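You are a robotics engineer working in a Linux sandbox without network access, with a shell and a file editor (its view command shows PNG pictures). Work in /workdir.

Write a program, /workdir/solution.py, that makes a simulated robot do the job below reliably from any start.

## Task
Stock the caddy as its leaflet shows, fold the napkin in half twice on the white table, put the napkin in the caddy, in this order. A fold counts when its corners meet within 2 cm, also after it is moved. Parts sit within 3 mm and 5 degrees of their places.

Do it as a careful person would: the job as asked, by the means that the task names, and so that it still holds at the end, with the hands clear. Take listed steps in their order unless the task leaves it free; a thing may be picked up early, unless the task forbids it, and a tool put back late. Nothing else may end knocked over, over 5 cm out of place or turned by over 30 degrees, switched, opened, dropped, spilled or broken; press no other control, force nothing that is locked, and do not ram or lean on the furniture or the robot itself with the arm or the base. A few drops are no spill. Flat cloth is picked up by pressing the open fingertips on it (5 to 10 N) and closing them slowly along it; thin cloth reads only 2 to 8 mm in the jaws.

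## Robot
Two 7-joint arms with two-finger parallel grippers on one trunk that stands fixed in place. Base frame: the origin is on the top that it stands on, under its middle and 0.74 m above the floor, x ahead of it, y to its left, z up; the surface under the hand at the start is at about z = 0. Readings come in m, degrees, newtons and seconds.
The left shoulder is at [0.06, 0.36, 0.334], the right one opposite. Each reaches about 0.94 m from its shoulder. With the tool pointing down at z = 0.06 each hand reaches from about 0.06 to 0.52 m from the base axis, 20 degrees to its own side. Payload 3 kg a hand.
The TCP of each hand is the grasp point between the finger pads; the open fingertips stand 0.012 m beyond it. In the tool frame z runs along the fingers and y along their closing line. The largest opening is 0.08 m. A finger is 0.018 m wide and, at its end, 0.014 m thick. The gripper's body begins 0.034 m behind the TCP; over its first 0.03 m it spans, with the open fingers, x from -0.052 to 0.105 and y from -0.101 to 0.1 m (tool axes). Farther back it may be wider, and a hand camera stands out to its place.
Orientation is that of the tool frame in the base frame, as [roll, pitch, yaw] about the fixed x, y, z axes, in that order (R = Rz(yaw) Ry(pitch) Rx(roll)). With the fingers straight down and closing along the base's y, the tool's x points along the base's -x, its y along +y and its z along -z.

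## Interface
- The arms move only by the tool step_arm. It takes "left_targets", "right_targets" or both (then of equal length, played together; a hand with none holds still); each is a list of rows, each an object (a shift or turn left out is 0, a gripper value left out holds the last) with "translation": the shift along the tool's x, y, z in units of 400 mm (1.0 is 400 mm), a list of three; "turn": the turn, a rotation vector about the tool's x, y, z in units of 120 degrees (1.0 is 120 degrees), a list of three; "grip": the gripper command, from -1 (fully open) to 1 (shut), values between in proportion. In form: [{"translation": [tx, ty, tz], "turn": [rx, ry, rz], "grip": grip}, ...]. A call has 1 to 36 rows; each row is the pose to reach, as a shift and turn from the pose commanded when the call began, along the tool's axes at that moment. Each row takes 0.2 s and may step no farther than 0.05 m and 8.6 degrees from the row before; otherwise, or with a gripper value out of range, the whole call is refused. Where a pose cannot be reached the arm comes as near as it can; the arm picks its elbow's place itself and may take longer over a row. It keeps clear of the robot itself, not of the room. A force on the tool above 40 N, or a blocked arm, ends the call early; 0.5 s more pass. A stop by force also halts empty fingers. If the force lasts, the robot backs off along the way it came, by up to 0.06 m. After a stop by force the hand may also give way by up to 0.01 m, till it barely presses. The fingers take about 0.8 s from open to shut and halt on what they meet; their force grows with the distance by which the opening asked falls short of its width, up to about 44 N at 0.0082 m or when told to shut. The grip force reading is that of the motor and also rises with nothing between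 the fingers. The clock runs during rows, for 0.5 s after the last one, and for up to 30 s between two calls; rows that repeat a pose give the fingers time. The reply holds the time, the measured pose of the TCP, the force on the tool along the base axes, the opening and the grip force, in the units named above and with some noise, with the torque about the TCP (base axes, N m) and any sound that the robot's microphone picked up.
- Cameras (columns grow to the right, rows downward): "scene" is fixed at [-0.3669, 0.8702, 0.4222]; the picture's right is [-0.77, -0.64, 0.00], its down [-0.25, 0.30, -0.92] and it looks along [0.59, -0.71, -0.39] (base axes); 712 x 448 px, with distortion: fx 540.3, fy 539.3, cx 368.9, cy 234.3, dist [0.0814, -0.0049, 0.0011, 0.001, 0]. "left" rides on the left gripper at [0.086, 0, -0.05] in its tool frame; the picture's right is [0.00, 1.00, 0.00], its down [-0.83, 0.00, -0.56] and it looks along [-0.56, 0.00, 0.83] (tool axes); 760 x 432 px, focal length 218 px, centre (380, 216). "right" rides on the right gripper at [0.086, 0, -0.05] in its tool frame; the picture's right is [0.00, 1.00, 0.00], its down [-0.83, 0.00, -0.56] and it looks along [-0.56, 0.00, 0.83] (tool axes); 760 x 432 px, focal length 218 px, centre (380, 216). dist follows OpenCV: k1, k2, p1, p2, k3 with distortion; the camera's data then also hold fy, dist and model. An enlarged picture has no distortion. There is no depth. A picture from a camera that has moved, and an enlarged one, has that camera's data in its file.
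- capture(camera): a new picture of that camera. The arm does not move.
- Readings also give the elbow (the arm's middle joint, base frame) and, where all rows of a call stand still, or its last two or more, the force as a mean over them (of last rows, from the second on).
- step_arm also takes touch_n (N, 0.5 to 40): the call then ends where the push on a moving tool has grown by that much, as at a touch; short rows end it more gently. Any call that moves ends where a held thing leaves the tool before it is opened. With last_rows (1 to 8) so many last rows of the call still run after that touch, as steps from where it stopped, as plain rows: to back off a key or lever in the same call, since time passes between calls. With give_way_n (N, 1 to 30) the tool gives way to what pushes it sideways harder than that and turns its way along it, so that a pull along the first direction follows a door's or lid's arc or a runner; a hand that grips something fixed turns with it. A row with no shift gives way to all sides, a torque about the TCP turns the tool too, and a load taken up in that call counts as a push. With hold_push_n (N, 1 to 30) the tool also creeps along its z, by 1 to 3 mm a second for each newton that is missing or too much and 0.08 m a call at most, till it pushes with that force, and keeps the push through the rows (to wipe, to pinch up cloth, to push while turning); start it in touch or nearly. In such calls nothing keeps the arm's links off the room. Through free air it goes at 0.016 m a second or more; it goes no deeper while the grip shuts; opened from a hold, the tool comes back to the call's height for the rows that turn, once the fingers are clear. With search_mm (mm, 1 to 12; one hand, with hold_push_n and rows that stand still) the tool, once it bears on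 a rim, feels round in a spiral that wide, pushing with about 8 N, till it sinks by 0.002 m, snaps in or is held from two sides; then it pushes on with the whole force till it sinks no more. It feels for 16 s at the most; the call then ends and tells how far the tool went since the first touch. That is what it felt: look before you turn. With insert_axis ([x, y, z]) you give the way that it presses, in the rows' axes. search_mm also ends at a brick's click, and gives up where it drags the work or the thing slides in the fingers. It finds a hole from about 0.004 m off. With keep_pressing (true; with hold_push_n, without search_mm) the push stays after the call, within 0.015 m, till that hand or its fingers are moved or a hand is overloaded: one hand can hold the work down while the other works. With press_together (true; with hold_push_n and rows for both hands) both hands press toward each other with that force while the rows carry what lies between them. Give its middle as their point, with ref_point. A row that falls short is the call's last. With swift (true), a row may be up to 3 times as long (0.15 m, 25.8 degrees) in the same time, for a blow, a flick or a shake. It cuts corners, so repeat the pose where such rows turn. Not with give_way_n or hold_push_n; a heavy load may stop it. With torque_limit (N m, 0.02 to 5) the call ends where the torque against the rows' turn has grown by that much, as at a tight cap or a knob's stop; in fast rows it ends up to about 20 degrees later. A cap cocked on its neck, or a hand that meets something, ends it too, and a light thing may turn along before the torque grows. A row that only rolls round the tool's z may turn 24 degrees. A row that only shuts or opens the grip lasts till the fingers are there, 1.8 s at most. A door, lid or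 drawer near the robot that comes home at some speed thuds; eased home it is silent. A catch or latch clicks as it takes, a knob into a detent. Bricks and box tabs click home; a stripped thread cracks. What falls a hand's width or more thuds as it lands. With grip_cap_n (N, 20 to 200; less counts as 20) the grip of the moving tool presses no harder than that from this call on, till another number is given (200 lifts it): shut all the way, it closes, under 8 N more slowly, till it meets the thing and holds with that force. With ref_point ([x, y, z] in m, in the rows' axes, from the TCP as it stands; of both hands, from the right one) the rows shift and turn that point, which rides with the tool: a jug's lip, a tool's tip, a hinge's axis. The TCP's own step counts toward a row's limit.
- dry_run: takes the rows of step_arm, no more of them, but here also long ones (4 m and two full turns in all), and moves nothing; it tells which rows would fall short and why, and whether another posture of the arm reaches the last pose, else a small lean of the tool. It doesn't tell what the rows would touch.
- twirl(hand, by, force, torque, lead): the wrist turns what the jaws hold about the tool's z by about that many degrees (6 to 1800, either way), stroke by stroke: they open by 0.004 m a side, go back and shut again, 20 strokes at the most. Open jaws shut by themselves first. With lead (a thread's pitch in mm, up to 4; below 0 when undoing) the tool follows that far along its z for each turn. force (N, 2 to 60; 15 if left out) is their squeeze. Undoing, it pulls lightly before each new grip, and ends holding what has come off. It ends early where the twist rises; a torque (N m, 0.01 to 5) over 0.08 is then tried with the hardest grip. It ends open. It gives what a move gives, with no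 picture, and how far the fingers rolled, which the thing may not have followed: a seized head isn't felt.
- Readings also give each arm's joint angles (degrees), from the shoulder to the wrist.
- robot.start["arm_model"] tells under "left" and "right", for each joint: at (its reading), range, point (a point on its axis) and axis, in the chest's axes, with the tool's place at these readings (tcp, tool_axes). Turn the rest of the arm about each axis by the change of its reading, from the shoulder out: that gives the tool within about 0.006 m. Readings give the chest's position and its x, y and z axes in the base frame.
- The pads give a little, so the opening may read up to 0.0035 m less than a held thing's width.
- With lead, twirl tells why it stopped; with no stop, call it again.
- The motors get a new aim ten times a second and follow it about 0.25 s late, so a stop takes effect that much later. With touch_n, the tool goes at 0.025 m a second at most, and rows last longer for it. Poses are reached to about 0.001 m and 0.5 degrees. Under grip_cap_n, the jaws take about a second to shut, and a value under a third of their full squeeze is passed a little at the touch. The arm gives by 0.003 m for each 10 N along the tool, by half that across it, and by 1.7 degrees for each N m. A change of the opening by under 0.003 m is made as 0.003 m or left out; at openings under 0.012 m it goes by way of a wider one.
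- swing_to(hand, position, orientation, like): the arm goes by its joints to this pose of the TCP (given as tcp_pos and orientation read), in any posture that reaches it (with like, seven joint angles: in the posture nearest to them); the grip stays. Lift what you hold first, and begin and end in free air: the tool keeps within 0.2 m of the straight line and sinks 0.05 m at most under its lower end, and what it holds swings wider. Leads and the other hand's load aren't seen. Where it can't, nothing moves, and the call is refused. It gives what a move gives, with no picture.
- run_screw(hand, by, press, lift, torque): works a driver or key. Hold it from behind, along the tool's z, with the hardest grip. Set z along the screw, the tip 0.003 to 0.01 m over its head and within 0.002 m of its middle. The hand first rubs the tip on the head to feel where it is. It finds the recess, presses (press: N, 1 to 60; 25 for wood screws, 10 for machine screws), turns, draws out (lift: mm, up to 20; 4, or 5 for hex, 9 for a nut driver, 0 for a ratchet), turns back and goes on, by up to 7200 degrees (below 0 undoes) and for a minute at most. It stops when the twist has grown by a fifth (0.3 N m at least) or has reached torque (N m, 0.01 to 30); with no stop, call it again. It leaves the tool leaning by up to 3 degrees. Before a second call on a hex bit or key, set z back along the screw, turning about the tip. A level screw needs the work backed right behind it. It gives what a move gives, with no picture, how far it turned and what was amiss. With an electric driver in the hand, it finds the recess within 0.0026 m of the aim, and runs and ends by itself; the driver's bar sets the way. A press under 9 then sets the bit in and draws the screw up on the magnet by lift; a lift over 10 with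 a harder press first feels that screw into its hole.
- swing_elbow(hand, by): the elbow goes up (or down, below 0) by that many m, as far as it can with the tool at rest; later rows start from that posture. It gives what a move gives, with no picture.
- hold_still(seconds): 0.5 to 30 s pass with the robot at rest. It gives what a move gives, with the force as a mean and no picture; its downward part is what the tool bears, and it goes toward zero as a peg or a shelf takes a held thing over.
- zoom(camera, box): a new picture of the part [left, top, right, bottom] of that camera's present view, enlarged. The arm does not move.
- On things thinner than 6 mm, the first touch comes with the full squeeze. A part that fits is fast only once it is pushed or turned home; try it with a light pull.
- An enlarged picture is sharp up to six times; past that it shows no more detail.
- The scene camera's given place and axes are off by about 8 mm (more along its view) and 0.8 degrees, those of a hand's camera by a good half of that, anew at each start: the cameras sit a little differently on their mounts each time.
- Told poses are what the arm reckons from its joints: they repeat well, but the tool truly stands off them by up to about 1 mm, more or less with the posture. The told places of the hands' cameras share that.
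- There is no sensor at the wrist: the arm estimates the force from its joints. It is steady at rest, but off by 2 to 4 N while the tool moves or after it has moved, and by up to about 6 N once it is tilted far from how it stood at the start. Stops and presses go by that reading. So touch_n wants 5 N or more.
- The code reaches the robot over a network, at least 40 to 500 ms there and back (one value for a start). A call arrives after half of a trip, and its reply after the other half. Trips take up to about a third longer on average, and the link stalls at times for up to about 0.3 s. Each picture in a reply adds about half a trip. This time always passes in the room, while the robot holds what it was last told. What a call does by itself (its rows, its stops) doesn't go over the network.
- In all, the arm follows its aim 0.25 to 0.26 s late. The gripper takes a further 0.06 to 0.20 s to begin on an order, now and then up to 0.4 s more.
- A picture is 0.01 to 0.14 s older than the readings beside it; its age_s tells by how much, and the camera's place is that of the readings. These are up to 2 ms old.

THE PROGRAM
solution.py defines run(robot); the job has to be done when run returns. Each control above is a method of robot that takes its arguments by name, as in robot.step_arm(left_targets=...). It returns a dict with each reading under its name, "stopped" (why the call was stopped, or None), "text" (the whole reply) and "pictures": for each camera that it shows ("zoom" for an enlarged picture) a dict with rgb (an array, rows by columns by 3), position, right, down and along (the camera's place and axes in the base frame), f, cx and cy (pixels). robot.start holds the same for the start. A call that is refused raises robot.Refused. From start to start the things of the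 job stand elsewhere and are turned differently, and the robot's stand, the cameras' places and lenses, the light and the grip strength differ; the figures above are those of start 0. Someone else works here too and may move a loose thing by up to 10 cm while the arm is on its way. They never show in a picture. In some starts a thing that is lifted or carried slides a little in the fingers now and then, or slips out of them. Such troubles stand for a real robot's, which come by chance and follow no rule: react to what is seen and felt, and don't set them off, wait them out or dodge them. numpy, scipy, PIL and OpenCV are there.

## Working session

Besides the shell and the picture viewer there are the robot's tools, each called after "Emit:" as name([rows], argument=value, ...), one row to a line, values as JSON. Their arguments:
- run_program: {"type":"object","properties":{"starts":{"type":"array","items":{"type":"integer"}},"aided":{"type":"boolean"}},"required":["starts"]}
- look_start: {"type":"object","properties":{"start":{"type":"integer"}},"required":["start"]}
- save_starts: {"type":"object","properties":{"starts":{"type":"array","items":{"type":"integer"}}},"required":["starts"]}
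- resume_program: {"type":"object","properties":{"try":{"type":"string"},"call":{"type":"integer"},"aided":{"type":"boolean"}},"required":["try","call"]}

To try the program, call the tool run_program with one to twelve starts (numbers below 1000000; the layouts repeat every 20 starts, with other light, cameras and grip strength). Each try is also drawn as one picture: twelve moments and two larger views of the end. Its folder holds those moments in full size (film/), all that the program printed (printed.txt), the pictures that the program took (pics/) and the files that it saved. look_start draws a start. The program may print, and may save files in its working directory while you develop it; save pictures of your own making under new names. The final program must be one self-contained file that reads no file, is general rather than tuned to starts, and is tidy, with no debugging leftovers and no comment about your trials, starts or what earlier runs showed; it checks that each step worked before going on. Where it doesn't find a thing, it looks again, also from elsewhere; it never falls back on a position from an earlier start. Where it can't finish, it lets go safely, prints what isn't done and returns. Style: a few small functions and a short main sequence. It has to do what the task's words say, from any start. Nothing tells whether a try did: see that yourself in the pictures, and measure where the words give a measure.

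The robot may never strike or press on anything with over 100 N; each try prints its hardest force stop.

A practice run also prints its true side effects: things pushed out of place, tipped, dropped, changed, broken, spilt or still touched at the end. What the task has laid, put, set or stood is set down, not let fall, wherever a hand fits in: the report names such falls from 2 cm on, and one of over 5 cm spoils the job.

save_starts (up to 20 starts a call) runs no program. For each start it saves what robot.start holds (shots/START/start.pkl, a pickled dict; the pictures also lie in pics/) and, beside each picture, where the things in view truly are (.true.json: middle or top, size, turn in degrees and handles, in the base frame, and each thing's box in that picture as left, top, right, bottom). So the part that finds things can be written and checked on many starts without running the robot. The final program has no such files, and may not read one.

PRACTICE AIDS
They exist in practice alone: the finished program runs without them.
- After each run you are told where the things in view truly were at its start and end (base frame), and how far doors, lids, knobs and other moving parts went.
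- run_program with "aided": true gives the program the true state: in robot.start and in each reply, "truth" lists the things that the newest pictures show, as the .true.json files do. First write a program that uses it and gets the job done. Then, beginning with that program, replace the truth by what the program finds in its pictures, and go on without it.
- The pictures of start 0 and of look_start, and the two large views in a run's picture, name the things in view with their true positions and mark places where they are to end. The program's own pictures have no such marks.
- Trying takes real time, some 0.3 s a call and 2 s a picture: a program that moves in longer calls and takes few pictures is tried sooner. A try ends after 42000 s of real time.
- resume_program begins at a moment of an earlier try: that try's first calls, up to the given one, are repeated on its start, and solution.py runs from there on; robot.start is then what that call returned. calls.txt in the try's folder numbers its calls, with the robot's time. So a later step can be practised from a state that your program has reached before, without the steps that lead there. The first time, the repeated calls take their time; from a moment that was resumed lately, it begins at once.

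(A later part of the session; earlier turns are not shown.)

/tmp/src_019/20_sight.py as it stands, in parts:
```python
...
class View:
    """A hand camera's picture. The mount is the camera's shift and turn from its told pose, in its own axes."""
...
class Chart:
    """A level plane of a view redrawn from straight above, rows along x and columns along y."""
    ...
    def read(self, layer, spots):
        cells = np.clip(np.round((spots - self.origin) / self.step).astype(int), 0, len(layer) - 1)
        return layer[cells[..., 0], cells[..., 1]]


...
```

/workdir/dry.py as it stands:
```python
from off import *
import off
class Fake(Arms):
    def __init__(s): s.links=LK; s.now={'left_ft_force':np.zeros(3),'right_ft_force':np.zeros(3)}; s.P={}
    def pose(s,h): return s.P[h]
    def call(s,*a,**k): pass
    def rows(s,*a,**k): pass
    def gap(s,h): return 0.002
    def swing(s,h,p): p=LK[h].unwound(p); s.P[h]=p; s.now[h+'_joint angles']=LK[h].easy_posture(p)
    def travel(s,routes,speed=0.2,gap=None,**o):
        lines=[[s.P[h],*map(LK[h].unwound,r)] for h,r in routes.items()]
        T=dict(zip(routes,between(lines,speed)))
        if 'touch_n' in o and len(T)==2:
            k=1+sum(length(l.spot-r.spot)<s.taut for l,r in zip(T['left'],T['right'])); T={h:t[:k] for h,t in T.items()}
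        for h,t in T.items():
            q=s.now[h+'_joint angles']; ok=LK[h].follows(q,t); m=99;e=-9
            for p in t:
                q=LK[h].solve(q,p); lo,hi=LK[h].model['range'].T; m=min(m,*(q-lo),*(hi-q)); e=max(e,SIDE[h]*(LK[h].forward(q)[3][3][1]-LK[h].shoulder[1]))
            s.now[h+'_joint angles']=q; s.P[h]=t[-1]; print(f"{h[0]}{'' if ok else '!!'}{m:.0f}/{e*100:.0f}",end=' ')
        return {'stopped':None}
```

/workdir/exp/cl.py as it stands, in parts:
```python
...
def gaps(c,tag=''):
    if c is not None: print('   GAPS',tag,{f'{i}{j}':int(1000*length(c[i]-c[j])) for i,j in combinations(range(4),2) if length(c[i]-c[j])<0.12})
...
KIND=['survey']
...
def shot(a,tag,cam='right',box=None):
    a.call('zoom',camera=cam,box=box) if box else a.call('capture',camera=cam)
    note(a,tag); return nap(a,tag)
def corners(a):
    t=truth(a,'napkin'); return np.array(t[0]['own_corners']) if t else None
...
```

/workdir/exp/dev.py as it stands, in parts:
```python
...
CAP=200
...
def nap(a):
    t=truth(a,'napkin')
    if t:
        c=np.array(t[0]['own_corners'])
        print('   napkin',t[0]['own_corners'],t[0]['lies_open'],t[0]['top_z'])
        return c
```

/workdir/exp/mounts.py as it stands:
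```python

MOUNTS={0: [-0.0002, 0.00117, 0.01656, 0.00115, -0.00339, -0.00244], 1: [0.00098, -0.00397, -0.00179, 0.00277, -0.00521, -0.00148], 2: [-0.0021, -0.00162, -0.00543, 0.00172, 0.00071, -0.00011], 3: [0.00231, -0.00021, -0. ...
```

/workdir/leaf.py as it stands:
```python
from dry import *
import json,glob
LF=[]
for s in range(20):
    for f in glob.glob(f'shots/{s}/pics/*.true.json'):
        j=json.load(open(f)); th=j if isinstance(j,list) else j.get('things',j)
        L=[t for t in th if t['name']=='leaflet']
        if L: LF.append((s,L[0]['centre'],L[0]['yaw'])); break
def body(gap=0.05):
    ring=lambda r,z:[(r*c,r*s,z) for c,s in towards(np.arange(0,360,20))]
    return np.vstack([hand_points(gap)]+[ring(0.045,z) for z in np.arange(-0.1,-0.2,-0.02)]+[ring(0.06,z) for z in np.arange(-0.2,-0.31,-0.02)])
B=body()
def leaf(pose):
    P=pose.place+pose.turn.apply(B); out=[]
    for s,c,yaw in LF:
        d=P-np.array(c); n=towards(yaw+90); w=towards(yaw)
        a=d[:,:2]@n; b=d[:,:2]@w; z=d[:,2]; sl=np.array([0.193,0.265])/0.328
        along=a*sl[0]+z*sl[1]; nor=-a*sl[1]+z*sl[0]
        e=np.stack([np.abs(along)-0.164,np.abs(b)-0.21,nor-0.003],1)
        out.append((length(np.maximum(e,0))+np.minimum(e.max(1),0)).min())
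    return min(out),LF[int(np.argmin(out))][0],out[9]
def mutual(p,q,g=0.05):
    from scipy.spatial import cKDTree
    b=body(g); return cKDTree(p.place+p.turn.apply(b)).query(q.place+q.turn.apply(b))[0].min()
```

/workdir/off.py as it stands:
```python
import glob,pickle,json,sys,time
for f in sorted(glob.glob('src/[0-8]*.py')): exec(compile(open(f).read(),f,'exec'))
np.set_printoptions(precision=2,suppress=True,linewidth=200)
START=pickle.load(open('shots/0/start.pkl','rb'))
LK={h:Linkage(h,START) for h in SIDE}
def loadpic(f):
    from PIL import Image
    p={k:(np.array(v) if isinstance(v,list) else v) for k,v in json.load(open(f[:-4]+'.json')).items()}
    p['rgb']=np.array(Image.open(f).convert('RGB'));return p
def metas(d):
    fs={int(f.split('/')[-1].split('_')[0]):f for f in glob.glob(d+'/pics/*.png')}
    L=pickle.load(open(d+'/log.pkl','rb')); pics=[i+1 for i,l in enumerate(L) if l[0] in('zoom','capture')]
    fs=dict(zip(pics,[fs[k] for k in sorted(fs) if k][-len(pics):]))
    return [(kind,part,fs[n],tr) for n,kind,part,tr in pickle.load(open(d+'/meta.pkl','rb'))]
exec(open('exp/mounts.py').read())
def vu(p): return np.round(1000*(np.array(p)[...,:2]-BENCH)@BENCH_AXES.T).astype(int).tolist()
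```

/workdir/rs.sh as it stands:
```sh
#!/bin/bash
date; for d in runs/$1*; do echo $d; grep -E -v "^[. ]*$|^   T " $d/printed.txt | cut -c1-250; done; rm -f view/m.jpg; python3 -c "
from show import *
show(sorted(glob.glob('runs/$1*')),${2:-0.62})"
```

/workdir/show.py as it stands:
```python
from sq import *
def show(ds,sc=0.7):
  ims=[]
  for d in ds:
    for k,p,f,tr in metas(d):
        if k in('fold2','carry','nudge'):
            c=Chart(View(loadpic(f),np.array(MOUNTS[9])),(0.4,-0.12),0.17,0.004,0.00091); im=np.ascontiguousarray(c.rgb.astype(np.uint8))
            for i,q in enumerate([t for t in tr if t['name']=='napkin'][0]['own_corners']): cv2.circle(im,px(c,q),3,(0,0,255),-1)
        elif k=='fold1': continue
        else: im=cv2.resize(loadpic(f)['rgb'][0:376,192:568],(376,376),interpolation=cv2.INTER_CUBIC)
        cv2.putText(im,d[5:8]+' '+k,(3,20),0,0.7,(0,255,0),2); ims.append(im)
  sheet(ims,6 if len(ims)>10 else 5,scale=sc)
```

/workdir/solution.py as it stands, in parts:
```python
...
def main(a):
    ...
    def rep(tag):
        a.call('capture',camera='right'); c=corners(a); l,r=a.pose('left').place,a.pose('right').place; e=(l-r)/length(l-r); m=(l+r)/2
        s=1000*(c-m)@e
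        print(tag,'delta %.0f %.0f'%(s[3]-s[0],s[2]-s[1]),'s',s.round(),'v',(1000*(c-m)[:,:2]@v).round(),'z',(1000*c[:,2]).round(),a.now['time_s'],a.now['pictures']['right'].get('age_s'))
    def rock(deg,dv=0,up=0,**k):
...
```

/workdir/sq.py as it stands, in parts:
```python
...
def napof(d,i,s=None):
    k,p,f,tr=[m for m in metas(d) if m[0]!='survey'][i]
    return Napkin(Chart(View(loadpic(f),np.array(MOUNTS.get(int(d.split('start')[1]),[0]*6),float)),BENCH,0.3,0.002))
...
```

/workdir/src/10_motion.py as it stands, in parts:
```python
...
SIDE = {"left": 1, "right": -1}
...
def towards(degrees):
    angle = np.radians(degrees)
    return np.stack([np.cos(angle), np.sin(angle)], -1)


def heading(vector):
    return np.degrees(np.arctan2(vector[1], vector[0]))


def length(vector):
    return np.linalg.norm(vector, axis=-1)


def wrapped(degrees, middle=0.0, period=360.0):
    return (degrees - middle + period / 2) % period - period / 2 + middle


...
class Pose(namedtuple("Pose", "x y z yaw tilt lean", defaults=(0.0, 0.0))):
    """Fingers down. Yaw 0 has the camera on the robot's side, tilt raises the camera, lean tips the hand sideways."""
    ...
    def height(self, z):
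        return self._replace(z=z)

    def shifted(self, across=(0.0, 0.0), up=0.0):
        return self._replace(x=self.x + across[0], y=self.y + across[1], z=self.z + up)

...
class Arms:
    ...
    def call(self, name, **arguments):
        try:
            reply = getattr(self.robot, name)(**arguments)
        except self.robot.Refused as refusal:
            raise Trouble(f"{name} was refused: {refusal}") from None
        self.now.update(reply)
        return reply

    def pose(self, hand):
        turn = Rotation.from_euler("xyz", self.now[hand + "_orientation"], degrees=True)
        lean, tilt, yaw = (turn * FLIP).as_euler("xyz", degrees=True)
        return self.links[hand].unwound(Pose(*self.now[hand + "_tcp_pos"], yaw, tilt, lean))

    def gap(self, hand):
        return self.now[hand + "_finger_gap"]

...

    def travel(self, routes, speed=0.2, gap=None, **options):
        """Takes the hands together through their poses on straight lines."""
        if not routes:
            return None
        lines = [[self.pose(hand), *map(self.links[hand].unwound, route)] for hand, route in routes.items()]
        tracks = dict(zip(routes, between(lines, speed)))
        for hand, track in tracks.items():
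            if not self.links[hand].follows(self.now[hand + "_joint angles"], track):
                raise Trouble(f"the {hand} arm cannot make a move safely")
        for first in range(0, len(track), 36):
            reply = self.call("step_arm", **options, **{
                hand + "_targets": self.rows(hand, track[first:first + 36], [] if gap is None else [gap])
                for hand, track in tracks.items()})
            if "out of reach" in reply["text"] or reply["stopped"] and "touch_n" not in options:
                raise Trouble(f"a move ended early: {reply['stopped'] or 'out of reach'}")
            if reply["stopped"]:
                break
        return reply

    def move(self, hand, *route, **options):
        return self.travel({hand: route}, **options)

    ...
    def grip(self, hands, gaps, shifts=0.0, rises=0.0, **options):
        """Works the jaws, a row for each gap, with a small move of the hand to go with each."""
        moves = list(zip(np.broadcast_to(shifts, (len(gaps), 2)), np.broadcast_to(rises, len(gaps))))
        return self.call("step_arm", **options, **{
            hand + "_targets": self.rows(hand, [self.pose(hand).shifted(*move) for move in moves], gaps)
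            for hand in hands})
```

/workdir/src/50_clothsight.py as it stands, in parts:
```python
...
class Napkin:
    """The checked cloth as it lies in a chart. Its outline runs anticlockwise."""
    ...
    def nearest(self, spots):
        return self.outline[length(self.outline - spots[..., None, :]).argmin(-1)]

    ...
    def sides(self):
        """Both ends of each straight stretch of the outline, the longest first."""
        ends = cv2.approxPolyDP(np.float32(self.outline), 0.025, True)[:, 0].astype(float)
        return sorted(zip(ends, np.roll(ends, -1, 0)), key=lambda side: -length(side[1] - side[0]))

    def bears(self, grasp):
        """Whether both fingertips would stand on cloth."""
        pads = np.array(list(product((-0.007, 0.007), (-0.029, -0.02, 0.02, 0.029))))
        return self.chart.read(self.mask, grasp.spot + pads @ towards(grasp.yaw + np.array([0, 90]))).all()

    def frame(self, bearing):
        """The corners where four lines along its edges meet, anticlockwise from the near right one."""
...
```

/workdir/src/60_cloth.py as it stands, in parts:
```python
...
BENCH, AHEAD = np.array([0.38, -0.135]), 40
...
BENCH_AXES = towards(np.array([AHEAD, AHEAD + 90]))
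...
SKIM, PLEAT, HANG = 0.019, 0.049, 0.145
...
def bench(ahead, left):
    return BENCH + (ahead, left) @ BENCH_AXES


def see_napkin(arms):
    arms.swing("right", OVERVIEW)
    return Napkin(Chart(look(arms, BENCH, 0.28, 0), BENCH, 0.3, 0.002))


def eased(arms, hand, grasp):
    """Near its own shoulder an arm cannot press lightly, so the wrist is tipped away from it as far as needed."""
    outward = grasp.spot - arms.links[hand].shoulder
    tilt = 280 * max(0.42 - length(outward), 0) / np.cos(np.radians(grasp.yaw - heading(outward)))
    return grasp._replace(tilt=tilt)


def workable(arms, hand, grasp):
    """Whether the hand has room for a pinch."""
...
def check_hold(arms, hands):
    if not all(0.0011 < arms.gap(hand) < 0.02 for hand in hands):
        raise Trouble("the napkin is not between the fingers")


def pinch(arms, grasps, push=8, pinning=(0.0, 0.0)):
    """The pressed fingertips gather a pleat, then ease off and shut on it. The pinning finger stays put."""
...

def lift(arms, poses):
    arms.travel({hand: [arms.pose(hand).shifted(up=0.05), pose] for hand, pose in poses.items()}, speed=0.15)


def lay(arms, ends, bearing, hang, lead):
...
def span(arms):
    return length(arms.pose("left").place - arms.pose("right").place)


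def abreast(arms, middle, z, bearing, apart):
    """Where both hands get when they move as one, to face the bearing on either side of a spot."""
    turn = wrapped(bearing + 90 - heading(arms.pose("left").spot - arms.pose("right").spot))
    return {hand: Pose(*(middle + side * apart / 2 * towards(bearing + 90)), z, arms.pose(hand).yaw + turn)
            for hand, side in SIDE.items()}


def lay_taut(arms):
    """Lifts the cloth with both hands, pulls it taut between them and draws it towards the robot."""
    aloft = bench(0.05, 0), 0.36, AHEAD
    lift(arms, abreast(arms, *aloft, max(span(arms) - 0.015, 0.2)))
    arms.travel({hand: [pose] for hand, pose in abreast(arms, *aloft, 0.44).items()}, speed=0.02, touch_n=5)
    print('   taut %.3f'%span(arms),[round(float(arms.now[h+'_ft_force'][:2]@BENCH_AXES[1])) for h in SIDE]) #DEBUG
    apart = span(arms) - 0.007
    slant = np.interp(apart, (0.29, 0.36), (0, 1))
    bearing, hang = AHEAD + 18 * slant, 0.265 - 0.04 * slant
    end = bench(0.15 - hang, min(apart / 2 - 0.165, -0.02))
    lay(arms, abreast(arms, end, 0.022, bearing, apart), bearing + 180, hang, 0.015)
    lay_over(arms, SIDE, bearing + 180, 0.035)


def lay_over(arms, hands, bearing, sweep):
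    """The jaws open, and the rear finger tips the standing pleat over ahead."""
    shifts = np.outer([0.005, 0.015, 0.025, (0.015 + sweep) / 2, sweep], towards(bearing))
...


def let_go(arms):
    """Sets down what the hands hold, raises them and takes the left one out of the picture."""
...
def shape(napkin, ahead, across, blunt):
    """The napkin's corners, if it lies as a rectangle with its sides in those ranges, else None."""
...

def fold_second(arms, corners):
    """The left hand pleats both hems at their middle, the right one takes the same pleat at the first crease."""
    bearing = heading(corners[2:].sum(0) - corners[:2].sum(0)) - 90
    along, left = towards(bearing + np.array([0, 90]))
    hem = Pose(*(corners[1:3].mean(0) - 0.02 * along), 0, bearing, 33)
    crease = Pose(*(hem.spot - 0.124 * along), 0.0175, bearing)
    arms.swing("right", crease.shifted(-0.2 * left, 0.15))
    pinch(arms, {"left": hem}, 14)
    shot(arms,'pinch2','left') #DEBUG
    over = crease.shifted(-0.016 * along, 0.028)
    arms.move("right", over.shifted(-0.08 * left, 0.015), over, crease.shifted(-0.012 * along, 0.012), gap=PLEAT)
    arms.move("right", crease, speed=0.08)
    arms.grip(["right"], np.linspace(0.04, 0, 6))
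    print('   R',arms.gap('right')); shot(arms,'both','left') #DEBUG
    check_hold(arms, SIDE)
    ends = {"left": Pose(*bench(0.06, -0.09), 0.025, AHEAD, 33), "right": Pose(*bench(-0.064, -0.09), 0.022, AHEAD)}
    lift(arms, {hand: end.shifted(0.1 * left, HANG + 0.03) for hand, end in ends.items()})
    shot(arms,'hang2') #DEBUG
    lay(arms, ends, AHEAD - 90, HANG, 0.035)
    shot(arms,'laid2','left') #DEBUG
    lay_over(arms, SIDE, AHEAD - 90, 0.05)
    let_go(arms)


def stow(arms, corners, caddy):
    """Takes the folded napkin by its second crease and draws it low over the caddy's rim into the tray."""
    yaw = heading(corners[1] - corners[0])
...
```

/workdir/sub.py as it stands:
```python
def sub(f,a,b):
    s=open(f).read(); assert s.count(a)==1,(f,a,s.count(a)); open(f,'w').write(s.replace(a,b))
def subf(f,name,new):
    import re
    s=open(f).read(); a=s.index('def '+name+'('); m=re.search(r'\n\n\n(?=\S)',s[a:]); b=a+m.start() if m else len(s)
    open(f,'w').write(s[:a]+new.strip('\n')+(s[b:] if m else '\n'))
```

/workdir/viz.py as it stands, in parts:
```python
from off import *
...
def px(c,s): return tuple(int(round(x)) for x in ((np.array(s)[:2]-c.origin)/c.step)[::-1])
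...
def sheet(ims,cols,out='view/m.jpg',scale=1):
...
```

```bash
cd /workdir; python3 - <<EOF
from off import *
from itertools import combinations
rec={}
for d in sorted(glob.glob('runs/0*')):
    try: L=pickle.load(open(d+'/log.pkl','rb'))
    except Exception: continue
    for i,l in enumerate(L):
        try: tr=l[2].get('truth') or []
        except Exception: continue
        for t in tr:
            if t['name']=='napkin': rec.setdefault(str(t['own_corners']),(d,i,t))
print(len(rec))
D=np.array([[length(np.subtract(t['own_corners'][i],t['own_corners'][j])) for i,j in ((0,1),(1,2),(2,3),(3,0),(0,2),(1,3))] for d,i,t in rec.values()])*1000
print(np.sort(D,0)[::-1][[0,2,5,10,20,40]].round())
for (d,i,t),x in zip(rec.values(),D):
    if t['lies_open']>0.9: print(d[5:],i,t['lies_open'],x.round(),(np.array(t['own_corners'])[:,2]*1000).round())
print(t)
EOF
rm -f view/m.jpg; python3 -c "
from viz import *
sheet([loadpic('runs/036_start4/pics/095_zoom.png')['rgb']],1)"
```

```text
2396
[[337. 335. 335. 335. 493. 446.]
 [334. 332. 332. 333. 487. 442.]
 [333. 331. 332. 333. 478. 441.]
 [332. 330. 331. 333. 474. 439.]
 [331. 329. 329. 332. 472. 432.]
 [327. 325. 327. 331. 466. 420.]]
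008_start0 22 0.93 [260. 288. 322. 333. 470. 370.] [13.  3. 10.  1.]
008_start0 23 0.93 [260. 288. 325. 333. 471. 370.] [13.  3. 10.  1.]
008_start0 25 0.93 [263. 289. 325. 333. 471. 373.] [13.  3. 10.  1.]
008_start2 26 0.91 [316. 321. 299. 332. 463. 433.] [1. 1. 7. 1.]
008_start3 25 0.92 [311. 317. 314. 331. 461. 439.] [11.  1.  7.  1.]
008_start3 26 0.92 [311. 316. 317. 331. 462. 439.] [11.  1.  6.  1.]
010_start3 2 0.92 [311. 315. 318. 330. 461. 439.] [12.  1.  6.  1.]
010_start3 4 0.92 [314. 316. 318. 330. 462. 440.] [12.  1.  6.  1.]
010_start3 10 0.92 [316. 316. 318. 331. 463. 442.] [11.  1.  6.  1.]
010_start3 12 0.92 [314. 315. 318. 331. 462. 441.] [12.  1.  6.  1.]
010_start3 20 0.92 [316. 317. 324. 323. 458. 446.] [14.  1.  6.  1.]
010_start3 21 0.92 [316. 317. 324. 323. 458. 446.] [14.  1.  6.  1.]
011_start2 2 0.91 [317. 321. 299. 331. 463. 433.] [1. 1. 7. 1.]
011_start2 4 0.91 [317. 321. 299. 332. 464. 433.] [1. 1. 7. 1.]
011_start2 10 0.92 [317. 321. 300. 332. 464. 433.] [1. 1. 7. 1.]
011_start2 12 0.92 [317. 321. 300. 331. 464. 433.] [1. 1. 7. 1.]
011_start2 16 0.91 [327. 311. 313. 330. 464. 442.] [ 1.  3. 10.  1.]
011_start2 17 0.91 [327. 312. 313. 330. 465. 442.] [ 1.  3. 10.  1.]
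011_start2 18 0.91 [316. 303. 321. 332. 465. 433.] [1. 3. 7. 1.]
011_start2 20 0.93 [320. 308. 321. 331. 466. 439.] [1. 3. 7. 1.]
{'name': 'napkin', 'centre': [0.476, -0.079, 0.112], 'corners': [[0.372, 0.05, 0.055], [0.572, -0.215, 0.03], [0.586, -0.208, 0.18], [0.372, 0.05, 0.055]], 'top_z': 0.2, 'own_corners': [[0.572, -0.215, 0.03], [0.378, 0.03, 0.04], [0.373, 0.049, 0.04], [0.575, -0.196, 0.032]], 'lies_open': 0.1}
```

View /workdir/view/m.jpg

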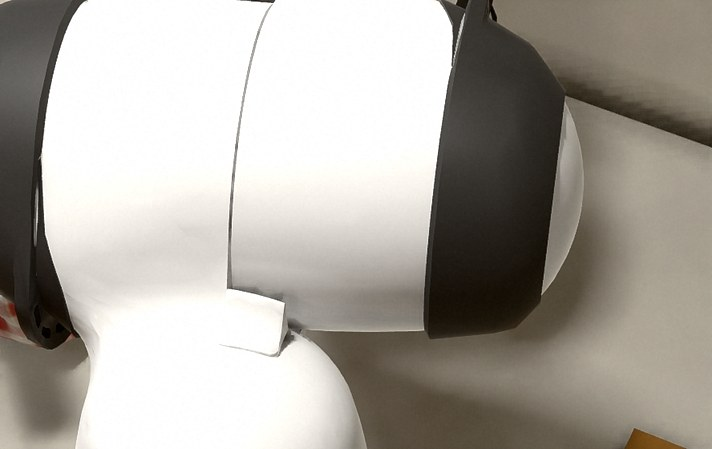

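```bash
cd /workdir; rm -f view/m.jpg; cat > strain.py <<EOF
from sq import *
def local(n,spot,bearing,r=0.05):
    d=n.spots-spot; w=np.exp(-(length(d)/r)**4); k=w>0.02; d,w,s=d[k],w[k],n.shade[k]; s=(s-np.average(s,weights=w))*w
    out=[]
    for b in (bearing,bearing+90):
        from scipy.optimize import minimize
        f=lambda x:-abs(s@np.exp(2j*np.pi*1000/x[0]*(d@towards(x[1]))))
        out.append(minimize(f,[29.5,b],method='Nelder-Mead',options=dict(initial_simplex=[[29.5,b],[28.5,b],[29.5,b+2]])).x)
    return out
def field(d,i):
    k,p,f,tr=[m for m in metas(d) if m[0]!='survey'][i]
    n=Napkin(Chart(View(loadpic(f),np.array(MOUNTS[int(d.split('start')[1])])),BENCH,0.3,0.002)); q=n.frame(AHEAD); b=heading(q[1]+q[2]-q[0]-q[3])
    C=np.array([t for t in tr if t['name']=='napkin'][0]['own_corners']); print(d,k,'corners nr,fr,fl,nl',[int(length(C[:,:2]-x).argmin()) for x in q])
    for a in (0.82,0.55,0.3):
        row=[]
        for c in (0.84,0.5,0.16):
            s=(1-a)*((1-c)*q[0]+c*q[3])+a*((1-c)*q[1]+c*q[2]); (p1,b1),(p2,b2)=local(n,s,b); row.append('v%.1f u%.1f sh%+.1f'%(p1,p2,b2-b1-90))
        print('   ',' | '.join(row))
    g=q.mean(0)+np.dstack(np.meshgrid(np.arange(0.19,-0.19,-0.0008),np.arange(0.19,-0.19,-0.0008),indexing='ij'))@towards(b+np.array([0,90]))
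    return n.chart.read(n.chart.rgb,g)
EOF
python3 - <<EOF
from strain import *
sheet([field('runs/035_start4',3),field('runs/035_start5',5),field('runs/035_start8',4),field('runs/035_start10',3),field('runs/035_start4',2),field('runs/035_start8',3)],3)
EOF
```

```text
runs/035_start4 spread corners nr,fr,fl,nl [0, 3, 2, 1]
    v27.6 u27.1 sh-4.9 | v28.7 u29.4 sh+4.0 | v28.8 u28.8 sh+2.4
    v29.8 u34.3 sh+0.0 | v29.4 u29.3 sh+1.5 | v29.7 u28.9 sh-1.5
    v29.6 u32.3 sh-2.0 | v29.0 u29.3 sh+2.2 | v29.4 u29.1 sh-0.3
runs/035_start5 spread corners nr,fr,fl,nl [0, 3, 2, 1]
    v29.4 u28.3 sh+1.0 | v28.7 u29.1 sh+4.2 | v28.9 u27.9 sh+4.7
    v29.8 u29.5 sh+0.1 | v29.1 u29.0 sh+2.8 | v29.6 u29.2 sh-0.1
    v29.2 u29.5 sh+1.8 | v28.9 u29.1 sh+3.1 | v29.4 u29.2 sh+1.5
runs/035_start8 spread corners nr,fr,fl,nl [3, 0, 1, 2]
    v29.2 u29.1 sh-2.1 | v29.6 u29.6 sh-0.2 | v29.3 u29.3 sh-1.9
    v29.5 u29.4 sh-1.0 | v29.5 u29.5 sh-0.8 | v29.5 u29.2 sh-0.9
    v29.7 u29.0 sh-1.7 | v29.3 u29.3 sh-1.5 | v29.4 u28.9 sh-1.2
runs/035_start10 spread corners nr,fr,fl,nl [0, 1, 2, 3]
    v29.4 u28.7 sh+7.0 | v29.2 u28.9 sh+5.5 | v29.8 u28.8 sh+1.8
    v29.6 u29.3 sh+0.9 | v29.2 u29.1 sh+3.0 | v29.7 u28.1 sh+3.4
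    v29.4 u29.7 sh-0.2 | v29.2 u29.6 sh-0.1 | v29.1 u28.0 sh+4.7
runs/035_start4 spread corners nr,fr,fl,nl [3, 0, 1, 2]
    v27.6 u30.9 sh-2.8 | v29.0 u28.9 sh-2.2 | v29.3 u28.6 sh+1.5
    v29.1 u28.1 sh-3.5 | v28.4 u28.3 sh-5.5 | v29.1 u28.6 sh+2.0
    v29.0 u29.1 sh-0.7 | v27.9 u28.6 sh-6.8 | v29.3 u28.5 sh+2.3
runs/035_start8 spread corners nr,fr,fl,nl [0, 3, 2, 1]
    v29.1 u28.1 sh+8.2 | v28.1 u27.8 sh+8.9 | v28.4 u27.8 sh+7.3
    v29.7 u29.2 sh+2.0 | v28.9 u28.8 sh+3.5 | v28.4 u27.4 sh+7.0
    v29.9 u29.6 sh+0.3 | v29.0 u29.3 sh+1.1 | v28.6 u27.8 sh+3.9
```

View /workdir/view/m.jpg

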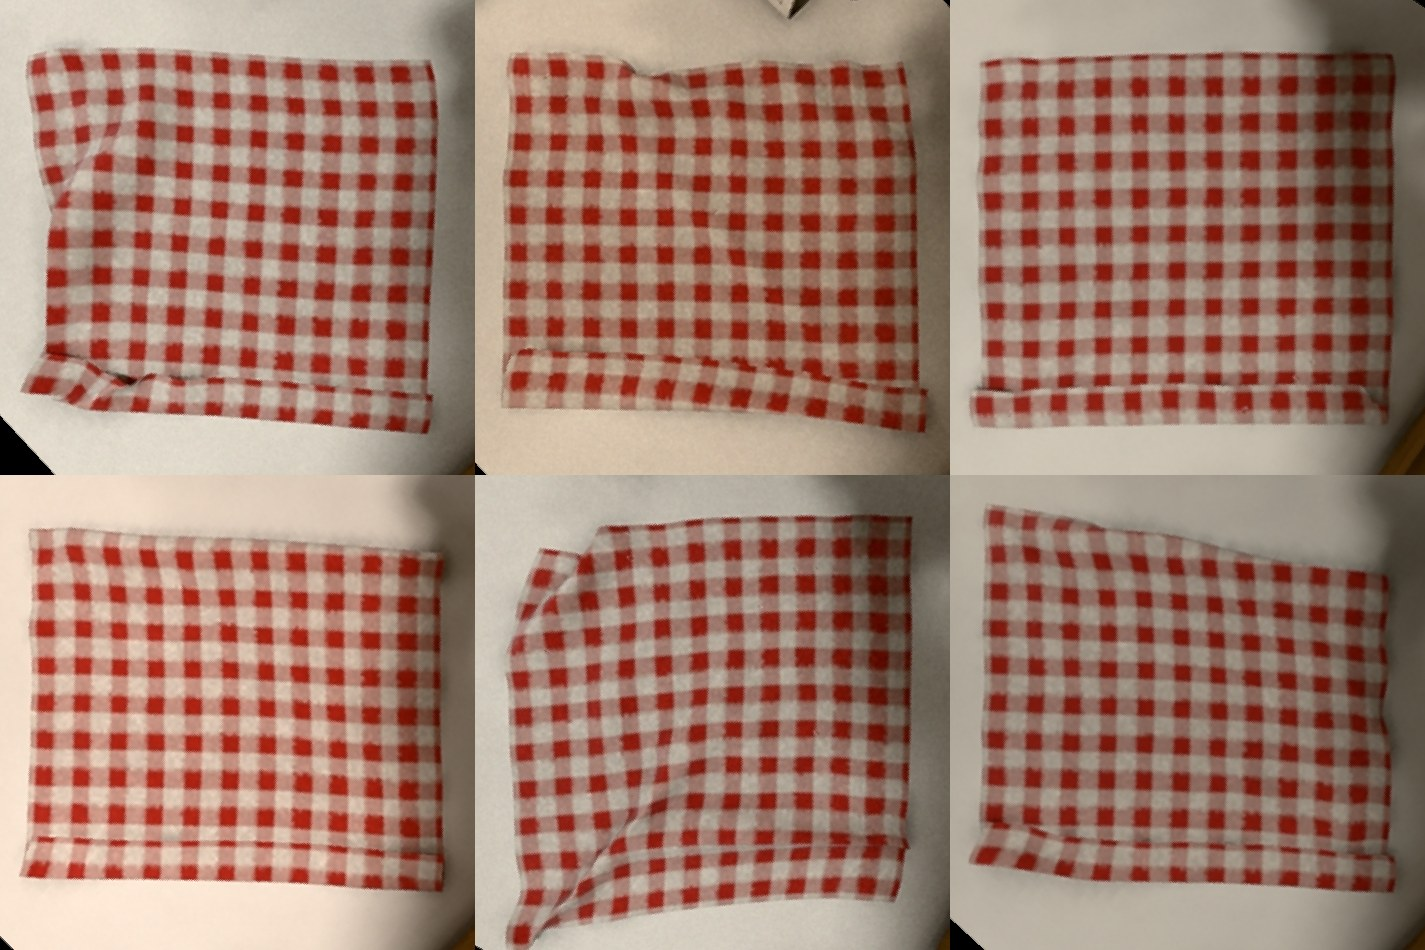

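```bash
cd /workdir
python3 - <<EOF
from sub import *
f='src/10_motion.py'
subf(f,'between','''
def between(routes, speed=0.2, ease=1):
    """Cuts routes of equally many poses, one for each hand, into rows. Changes of pace take ease rows."""
    routes = np.array(routes, float).swapaxes(0, 1)
    rows = [routes[0]] * (ease - 1)
    for first, last in zip(routes, routes[1:]):
        step = last - first
        count = int(max(length(step[:, :3]).max() / (0.2 * speed), length(step[:, 3:]).max() / 7.5)) + 1
        rows += [first + step * (row + 1) / count for row in range(count)]
    rows += [routes[-1]] * (ease - 1)
    rows = [np.mean(rows[row:row + ease], 0) for row in range(len(rows) - ease + 1)]
    return [[Pose(*pose) for pose in track] for track in np.swapaxes(rows, 0, 1)]
''')
sub(f,'def travel(self, routes, speed=0.2, gap=None,','def travel(self, routes, speed=0.2, ease=1, gap=None,')
sub(f,'between(lines, speed)','between(lines, speed, ease)')
f='src/60_cloth.py'
subf(f,'lift','''
def lift(arms, poses):
    arms.travel({hand: [arms.pose(hand).shifted(up=0.06), pose] for hand, pose in poses.items()}, speed=0.16, ease=3)
''')
subf(f,'lay','''
def lay(arms, ends, bearing, hang):
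    """Trails cloth that hangs so far below the fingers onto the table. A shallow landing keeps its hem from tucking."""
    check_hold(arms, ends)
    for speed, steps in ((0.14, [(hang + 0.09, hang + 0.03)]),
                         (0.11, [(hang + 0.08, hang + 0.01), (hang - 0.03, hang - 0.03), (0.02, 0.012), (0, 0)])):
        arms.travel({hand: [end.shifted(-back * towards(bearing), up) for back, up in steps]
                     for hand, end in ends.items()}, speed=speed, ease=round(9 * np.sqrt(hang)))
    check_hold(arms, ends)
''')
subf(f,'fold_second','''
def fold_second(arms, corners):
    """A pleat is raised across the middle, from the first crease and from the hems, and both hands lift it."""
    bearing = heading(corners[2:].sum(0) - corners[:2].sum(0)) - 90
    along, left = towards(bearing + np.array([0, 90]))
    hem = Pose(*(corners[1:3].mean(0) - 0.02 * along), 0, bearing, 33)
    crease = Pose(*(hem.spot - 0.124 * along), 0.0175, bearing)
    pinch(arms, {"right": eased(arms, "right", crease)})
    arms.grip(["right"], [0.03], rises=0.004)
    arms.move("right", arms.pose("right").height(0.07), crease.shifted(-0.2 * left, 0.15), gap=PLEAT)
    pinch(arms, {"left": hem}, 14)
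    shot(arms,'pinch2','left') #DEBUG
    over = crease.shifted(-0.016 * along, 0.028)
    arms.move("right", over.shifted(-0.08 * left, 0.015), over, crease.shifted(-0.012 * along, 0.012))
    arms.move("right", crease, speed=0.08)
    arms.grip(["right"], np.linspace(0.04, 0, 6))
    print('   R',arms.gap('right')); shot(arms,'both','left') #DEBUG
    check_hold(arms, SIDE)
    ends = {"left": Pose(*bench(0.08, -0.11), 0.025, AHEAD, 33), "right": Pose(*bench(-0.044, -0.11), 0.022, AHEAD)}
    lift(arms, {hand: end.shifted(0.12 * left, HANG + 0.03) for hand, end in ends.items()})
    shot(arms,'hang2') #DEBUG
    lay(arms, ends, AHEAD - 90, HANG)
    shot(arms,'laid2','left') #DEBUG
    lay_over(arms, SIDE, AHEAD - 90, 0.05)
    let_go(arms)
''')
sub('dry.py','speed=0.2,gap=None','speed=0.2,ease=1,gap=None'); sub('dry.py','between(lines,speed)','between(lines,speed,ease)')
EOF
python3 - <<EOF
from leaf import *
for v in (0.06,0.08,0.1):
    e=Pose(*bench(v,-0.11),0.025,40,33)
    print(v,[round(leaf(e.shifted(b*BENCH_AXES[1],u))[0],3) for b,u in((0.235,0.175),(0.115,0.115),(0.09,0.088),(0.06,0.055),(0.04,0.034),(0.02,0.012),(0,0),(-0.05,0.02),(-0.05,0.125))])
EOF
cat > exp/v.py <<EOF
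def main(a):
    global CAP,DRY; CAP=400; DRY=True; a.mount=np.array(MOUNTS[4]); u=BENCH_AXES[1]; v=BENCH_AXES[0]
    def rep(tag):
        a.call('capture',camera='right'); c=corners(a); l,r=a.pose('left').place,a.pose('right').place; e=(l-r)/length(l-r); m=(l+r)/2
        s=1000*(c-m)@e
        print(tag,'delta %.0f %.0f'%(s[3]-s[0],s[2]-s[1]),'s',s.round(),'v',(1000*(c-m)[:,:2]@v).round(),'z',(1000*c[:,2]).round(),'span %.4f'%span(a),[round(float(a.now[h+'_ft_force'][:2]@u)) for h in SIDE],[a.gap(h) for h in SIDE])
    for n in (9,7):
        r=a.travel({'left':[a.pose('left').shifted(0.012*u)],'right':[a.pose('right').shifted(-0.012*u)]},speed=0.01,touch_n=n); print(r['stopped']); rep('taut')
    apart=span(a)-0.008
    lay(a, abreast(a, bench(-0.072, -0.025), 0.022, AHEAD, apart), AHEAD + 180, HANG)
    lay_over(a, SIDE, AHEAD + 180, 0.05); let_go(a)
    KIND[0]='fold1'; n=see_napkin(a); gaps(corners(a),'1')
    q=shape(n,(0.13,0.2),(0.29,0.36),0.04)
    fold_second(a,q); KIND[0]='fold2'; n=see_napkin(a); gaps(corners(a),'2'); shape(n,(0.12,0.21),(0.12,0.21),0.04)
EOF
./build.sh exp/mounts.py exp/cl.py exp/v.py
```

```text
0.06 [np.float64(0.182), np.float64(0.113), np.float64(0.093), np.float64(0.067), np.float64(0.052), np.float64(0.036), np.float64(0.026), np.float64(0.041), np.float64(0.094)]
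0.08 [np.float64(0.169), np.float64(0.097), np.float64(0.076), np.float64(0.053), np.float64(0.035), np.float64(0.02), np.float64(0.01), np.float64(0.023), np.float64(0.077)]
0.1 [np.float64(0.156), np.float64(0.084), np.float64(0.06), np.float64(0.04), np.float64(0.019), np.float64(0.004), np.float64(-0.003), np.float64(0.007), np.float64(0.06)]
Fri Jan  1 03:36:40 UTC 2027
```

Emit:
resume_program(try="035_start4", call=49, aided=true)

```text
start 4: the program ran to its end; ended at 176 s after 39 calls; force stops 0; side effects: none; picture: runs/037_start4/film.png
truly, at the start (base frame, m): white salt shaker middle [0.402, -0.447, 0.04], turned 90.0 degrees; black pepper shaker middle [0.402, -0.52, 0.04], turned 90.0 degrees; hot sauce bottle middle [0.402, -0.593, 0.064], turned -90.0 degrees; honey pot middle [0.328, -0.56, 0.031], turned 90.0 degrees; honey pot lid middle [0.328, -0.48, 0.021], turned 90.0 degrees; steel shaker cap middle [0.254, -0.447, 0.014], turned 90.0 degrees; steel shaker cap middle [0.254, -0.52, 0.014], turned 90.0 degrees; black sauce cap middle [0.254, -0.593, 0.015], turned 90.0 degrees; napkin middle [0.411, -0.239, 0.024], its own corners [[0.364, -0.354, 0.004], [0.411, -0.261, 0.001], [0.502, -0.132, 0.001], [0.342, -0.228, 0.006]], 22% lying open; white table top [0.365, -0.085, 0.0], turned -90.0 degrees; caddy top [0.328, -0.52, 0.006], turned -90.0 degrees; wooden table caddy middle [0.357, -0.52, 0.011], turned -90.0 degrees; leaflet middle [0.649, 0.197, 0.133], turned -92.0 degrees
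truly, at the end (base frame, m): white salt shaker middle [0.401, -0.446, 0.04], turned 96.0 degrees; black pepper shaker middle [0.402, -0.52, 0.04], turned 90.0 degrees; hot sauce bottle middle [0.402, -0.593, 0.064], turned -90.0 degrees; honey pot middle [0.328, -0.56, 0.031], turned 90.0 degrees; honey pot lid middle [0.328, -0.48, 0.021], turned 90.0 degrees; steel shaker cap middle [0.254, -0.447, 0.014], turned 90.0 degrees; steel shaker cap middle [0.254, -0.52, 0.014], turned 90.0 degrees; black sauce cap middle [0.254, -0.593, 0.015], turned 90.0 degrees; napkin middle [0.401, -0.177, 0.009], its own corners [[0.364, -0.072, 0.001], [0.358, -0.076, 0.002], [0.327, -0.097, 0.005], [0.388, -0.089, 0.001]], 23% lying open; white table top [0.365, -0.085, 0.0], turned -90.0 degrees; caddy top [0.328, -0.52, 0.006], turned -90.0 degrees; blue shorts middle [0.334, 0.352, 0.04], its own corners (two of the hem, then the upper outer ends) [[0.391, 0.168, 0.034], [0.407, 0.186, 0.042], [0.487, 0.3, 0.033], [0.487, 0.289, 0.042]], the middle of its top edge [0.495, 0.48, 0.048], 33% lying open; folded beige shorts middle [0.346, 0.325, 0.024], turned -89.0 degrees; folded grey shorts middle [0.338, 0.322, 0.008], turned -91.0 degrees; leaflet middle [0.649, 0.197, 0.133], turned -92.0 degrees; wooden table caddy middle [0.357, -0.52, 0.011], turned -90.0 degrees
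```

```bash
cd /workdir; grep -v "^[. ]*$" runs/037*/printed.txt | cut -c1-200; sed -i "s/elif k=='fold1': continue//; s/if k in('fold2','carry','nudge')/if k in('fold1','fold2','carry','nudge')/; s/(0.4,-0.12),0.17,0.004,0.00091/(0.39,-0.16),0.2,0.004,0.00107/; s/MOUNTS\[9\]/MOUNTS.get(int(d.split('start')[1]),[0.]*6)/" show.py; ./rs.sh 037 0.85 >/dev/null
```

```text
stopped in row 6 (right hand): the force on the tool changed by as much as was asked; the commanded pose now lies on the row's line, as far along as the tool got
taut delta 13 17 s [-162.  152.  169. -149.] v [-11.  -8.   3.   0.] z [30. 40. 41. 32.] span 0.2968 [-5, 2] [0.0023, 0.0019]
stopped in row 4 (right hand): the force on the tool changed by as much as was asked; the commanded pose now lies on the row's line, as far along as the tool got
taut delta 13 19 s [-161.  151.  169. -148.] v [-12.  -6.   3.   1.] z [30. 40. 41. 32.] span 0.2976 [-6, 4] [0.0023, 0.0019]
   T fold1 [[72, -187], [56, 133], [70, 145], [76, -176]] z [1 1 1 2] open 0.48 top 0.024
   GAPS 1 {'03': 12, '12': 18}
   shape [166, 337, 163, 305] [0, 1, 11, 4]
   pinch ('right', [-69, -15], 39, 27, 0.0023) 137 
   pinch ('left', [55, -17], 39, 33, 0.0126) 152 stopped in row 2 (left hand): the held thing left the tool; the comman
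   T pinch2 [[68, -173], [62, 115], [76, 126], [68, -160]] z [1 1 1 2] open 0.42 top 0.04
   R 0.0027
   T both [[57, -173], [54, 114], [67, 127], [58, -160]] z [1 1 1 2] open 0.4 top 0.036
   T hang2 [[18, -24], [0, -4], [-10, 53], [20, -18]] z [ 1  9 16 17] open 0.1 top 0.216
   T laid2 [[28, 58], [20, 59], [-16, 67], [36, 30]] z [1 2 3 1] open 0.22 top 0.041
   T fold2 [[28, 59], [21, 59], [-16, 63], [36, 30]] z [1 2 5 1] open 0.23 top 0.034
   GAPS 2 {'01': 7, '02': 44, '03': 29, '12': 37, '13': 32, '23': 61}
   shape [170, 166, 173, 136] [8, 8, 34, 1]
real 541.7010459899902 03:46:06
```

View /workdir/view/m.jpg

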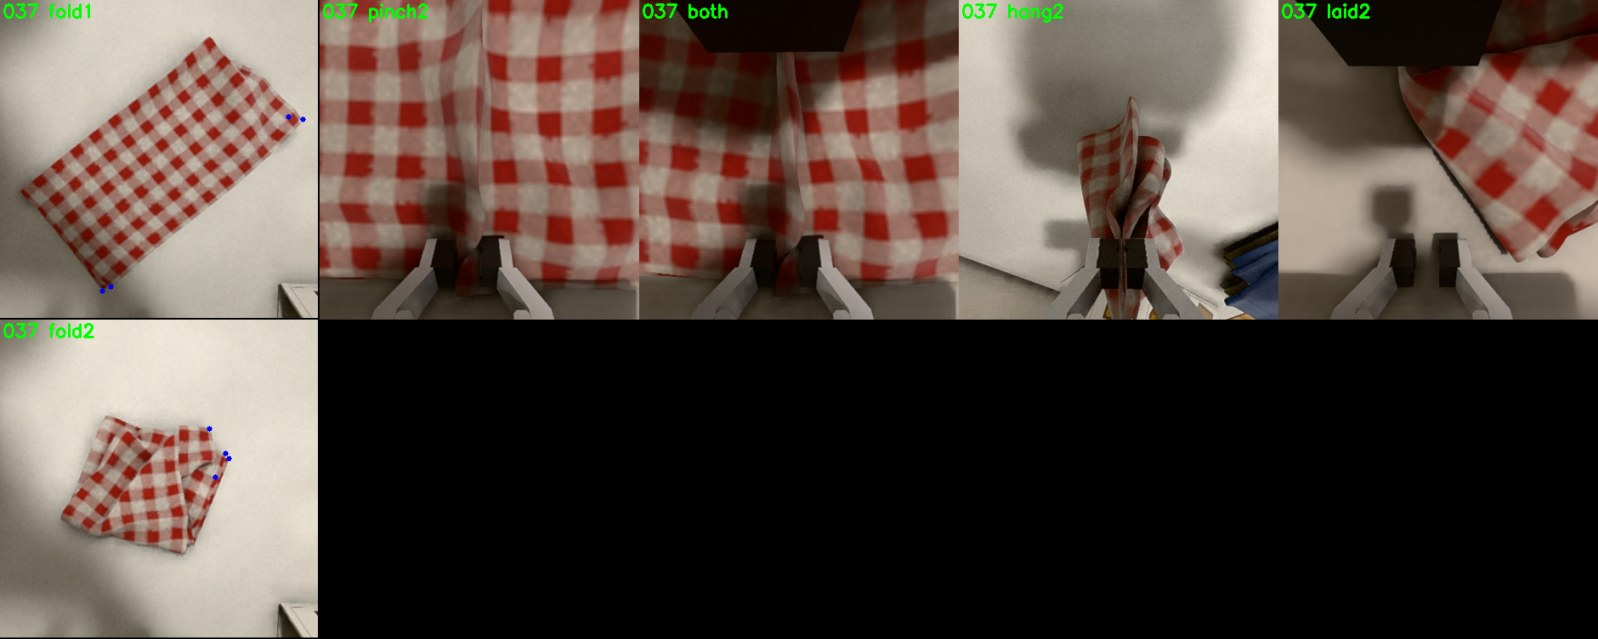

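```bash
cd /workdir; rm -f view/m.jpg; python3 - <<EOF
from sq import *
from dry import Fake
a=Fake(); ims=[]
for d,i in (('5',2),('9',4),('9',2),('1',3),('10',2)):
    n=napof('runs/035_start'+d,i); im=np.ascontiguousarray(n.chart.rgb.astype(np.uint8)); print(d,i)
    for right,left in n.sides():
        b=heading(left-right); cv2.line(im,px(n.chart,right),px(n.chart,left),(0,0,255),1)
        if abs(wrapped(b-120))>70: continue
        out=[]
        for hand,end in (('right',right),('left',left)):
            ds=np.arange(0.016,0.14,0.004); spots=n.nearest(end-SIDE[hand]*ds[:,None]*towards(b))
            G=[Pose(*(s+0.034*towards(b+90)),0,b-180) for s in spots]
            out.append(''.join('.bw#'[n.bears(g)+2*workable(a,hand,eased(a,hand,g))] for g in G))
        print('  ',round(b),round(length(left-right),3),right,left,out)
    ims.append(im)
sheet(ims,5)
EOF
```

```text
5 2
   -177 0.306 [ 0.44 -0.05] [ 0.13 -0.07] ['################################', '........bbbbbbbbbbbb############']
   103 0.289 [ 0.5  -0.33] [ 0.44 -0.05] ['...............bbbbbbbbbbbbbbbbb', '################################']
9 4
   108 0.202 [ 0.48 -0.23] [ 0.42 -0.04] ['bbbbbbbbbbbbbbbbb#############ww', '############ww##################']
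   79 0.105 [ 0.46 -0.34] [ 0.48 -0.23] ['...bbbbbbbbbbbbbbbbbbb...bbb....', '################................']
9 2
   164 0.299 [ 0.47 -0.19] [ 0.18 -0.11] ['##########################bbbbbb', '............wwwwwww#############']
   76 0.217 [ 0.42 -0.4 ] [ 0.47 -0.19] ['bbbbbbbbbbbbbbbbbbbbbbbbbbbbbbbb', '#############################bbb']
1 3
   156 0.23 [ 0.48 -0.18] [ 0.27 -0.09] ['############################bbbb', '################################']
   119 0.096 [ 0.53 -0.27] [ 0.48 -0.18] ['######w######wwwwwwwww####w.....', 'wwww######ww####bbbb............']
   -176 0.089 [ 0.27 -0.09] [ 0.18 -0.1 ] ['bbbb............................', '........wwww#######wwwww####wwww']
   77 0.065 [ 0.51 -0.33] [ 0.53 -0.27] ['#bbbbbbbbbbb....................', 'bbbbbbbbbbb.....................']
10 2
   109 0.299 [ 0.54 -0.32] [ 0.45 -0.04] ['###############wwwwwbbbbbb######', '################################']
```

View /workdir/view/m.jpg

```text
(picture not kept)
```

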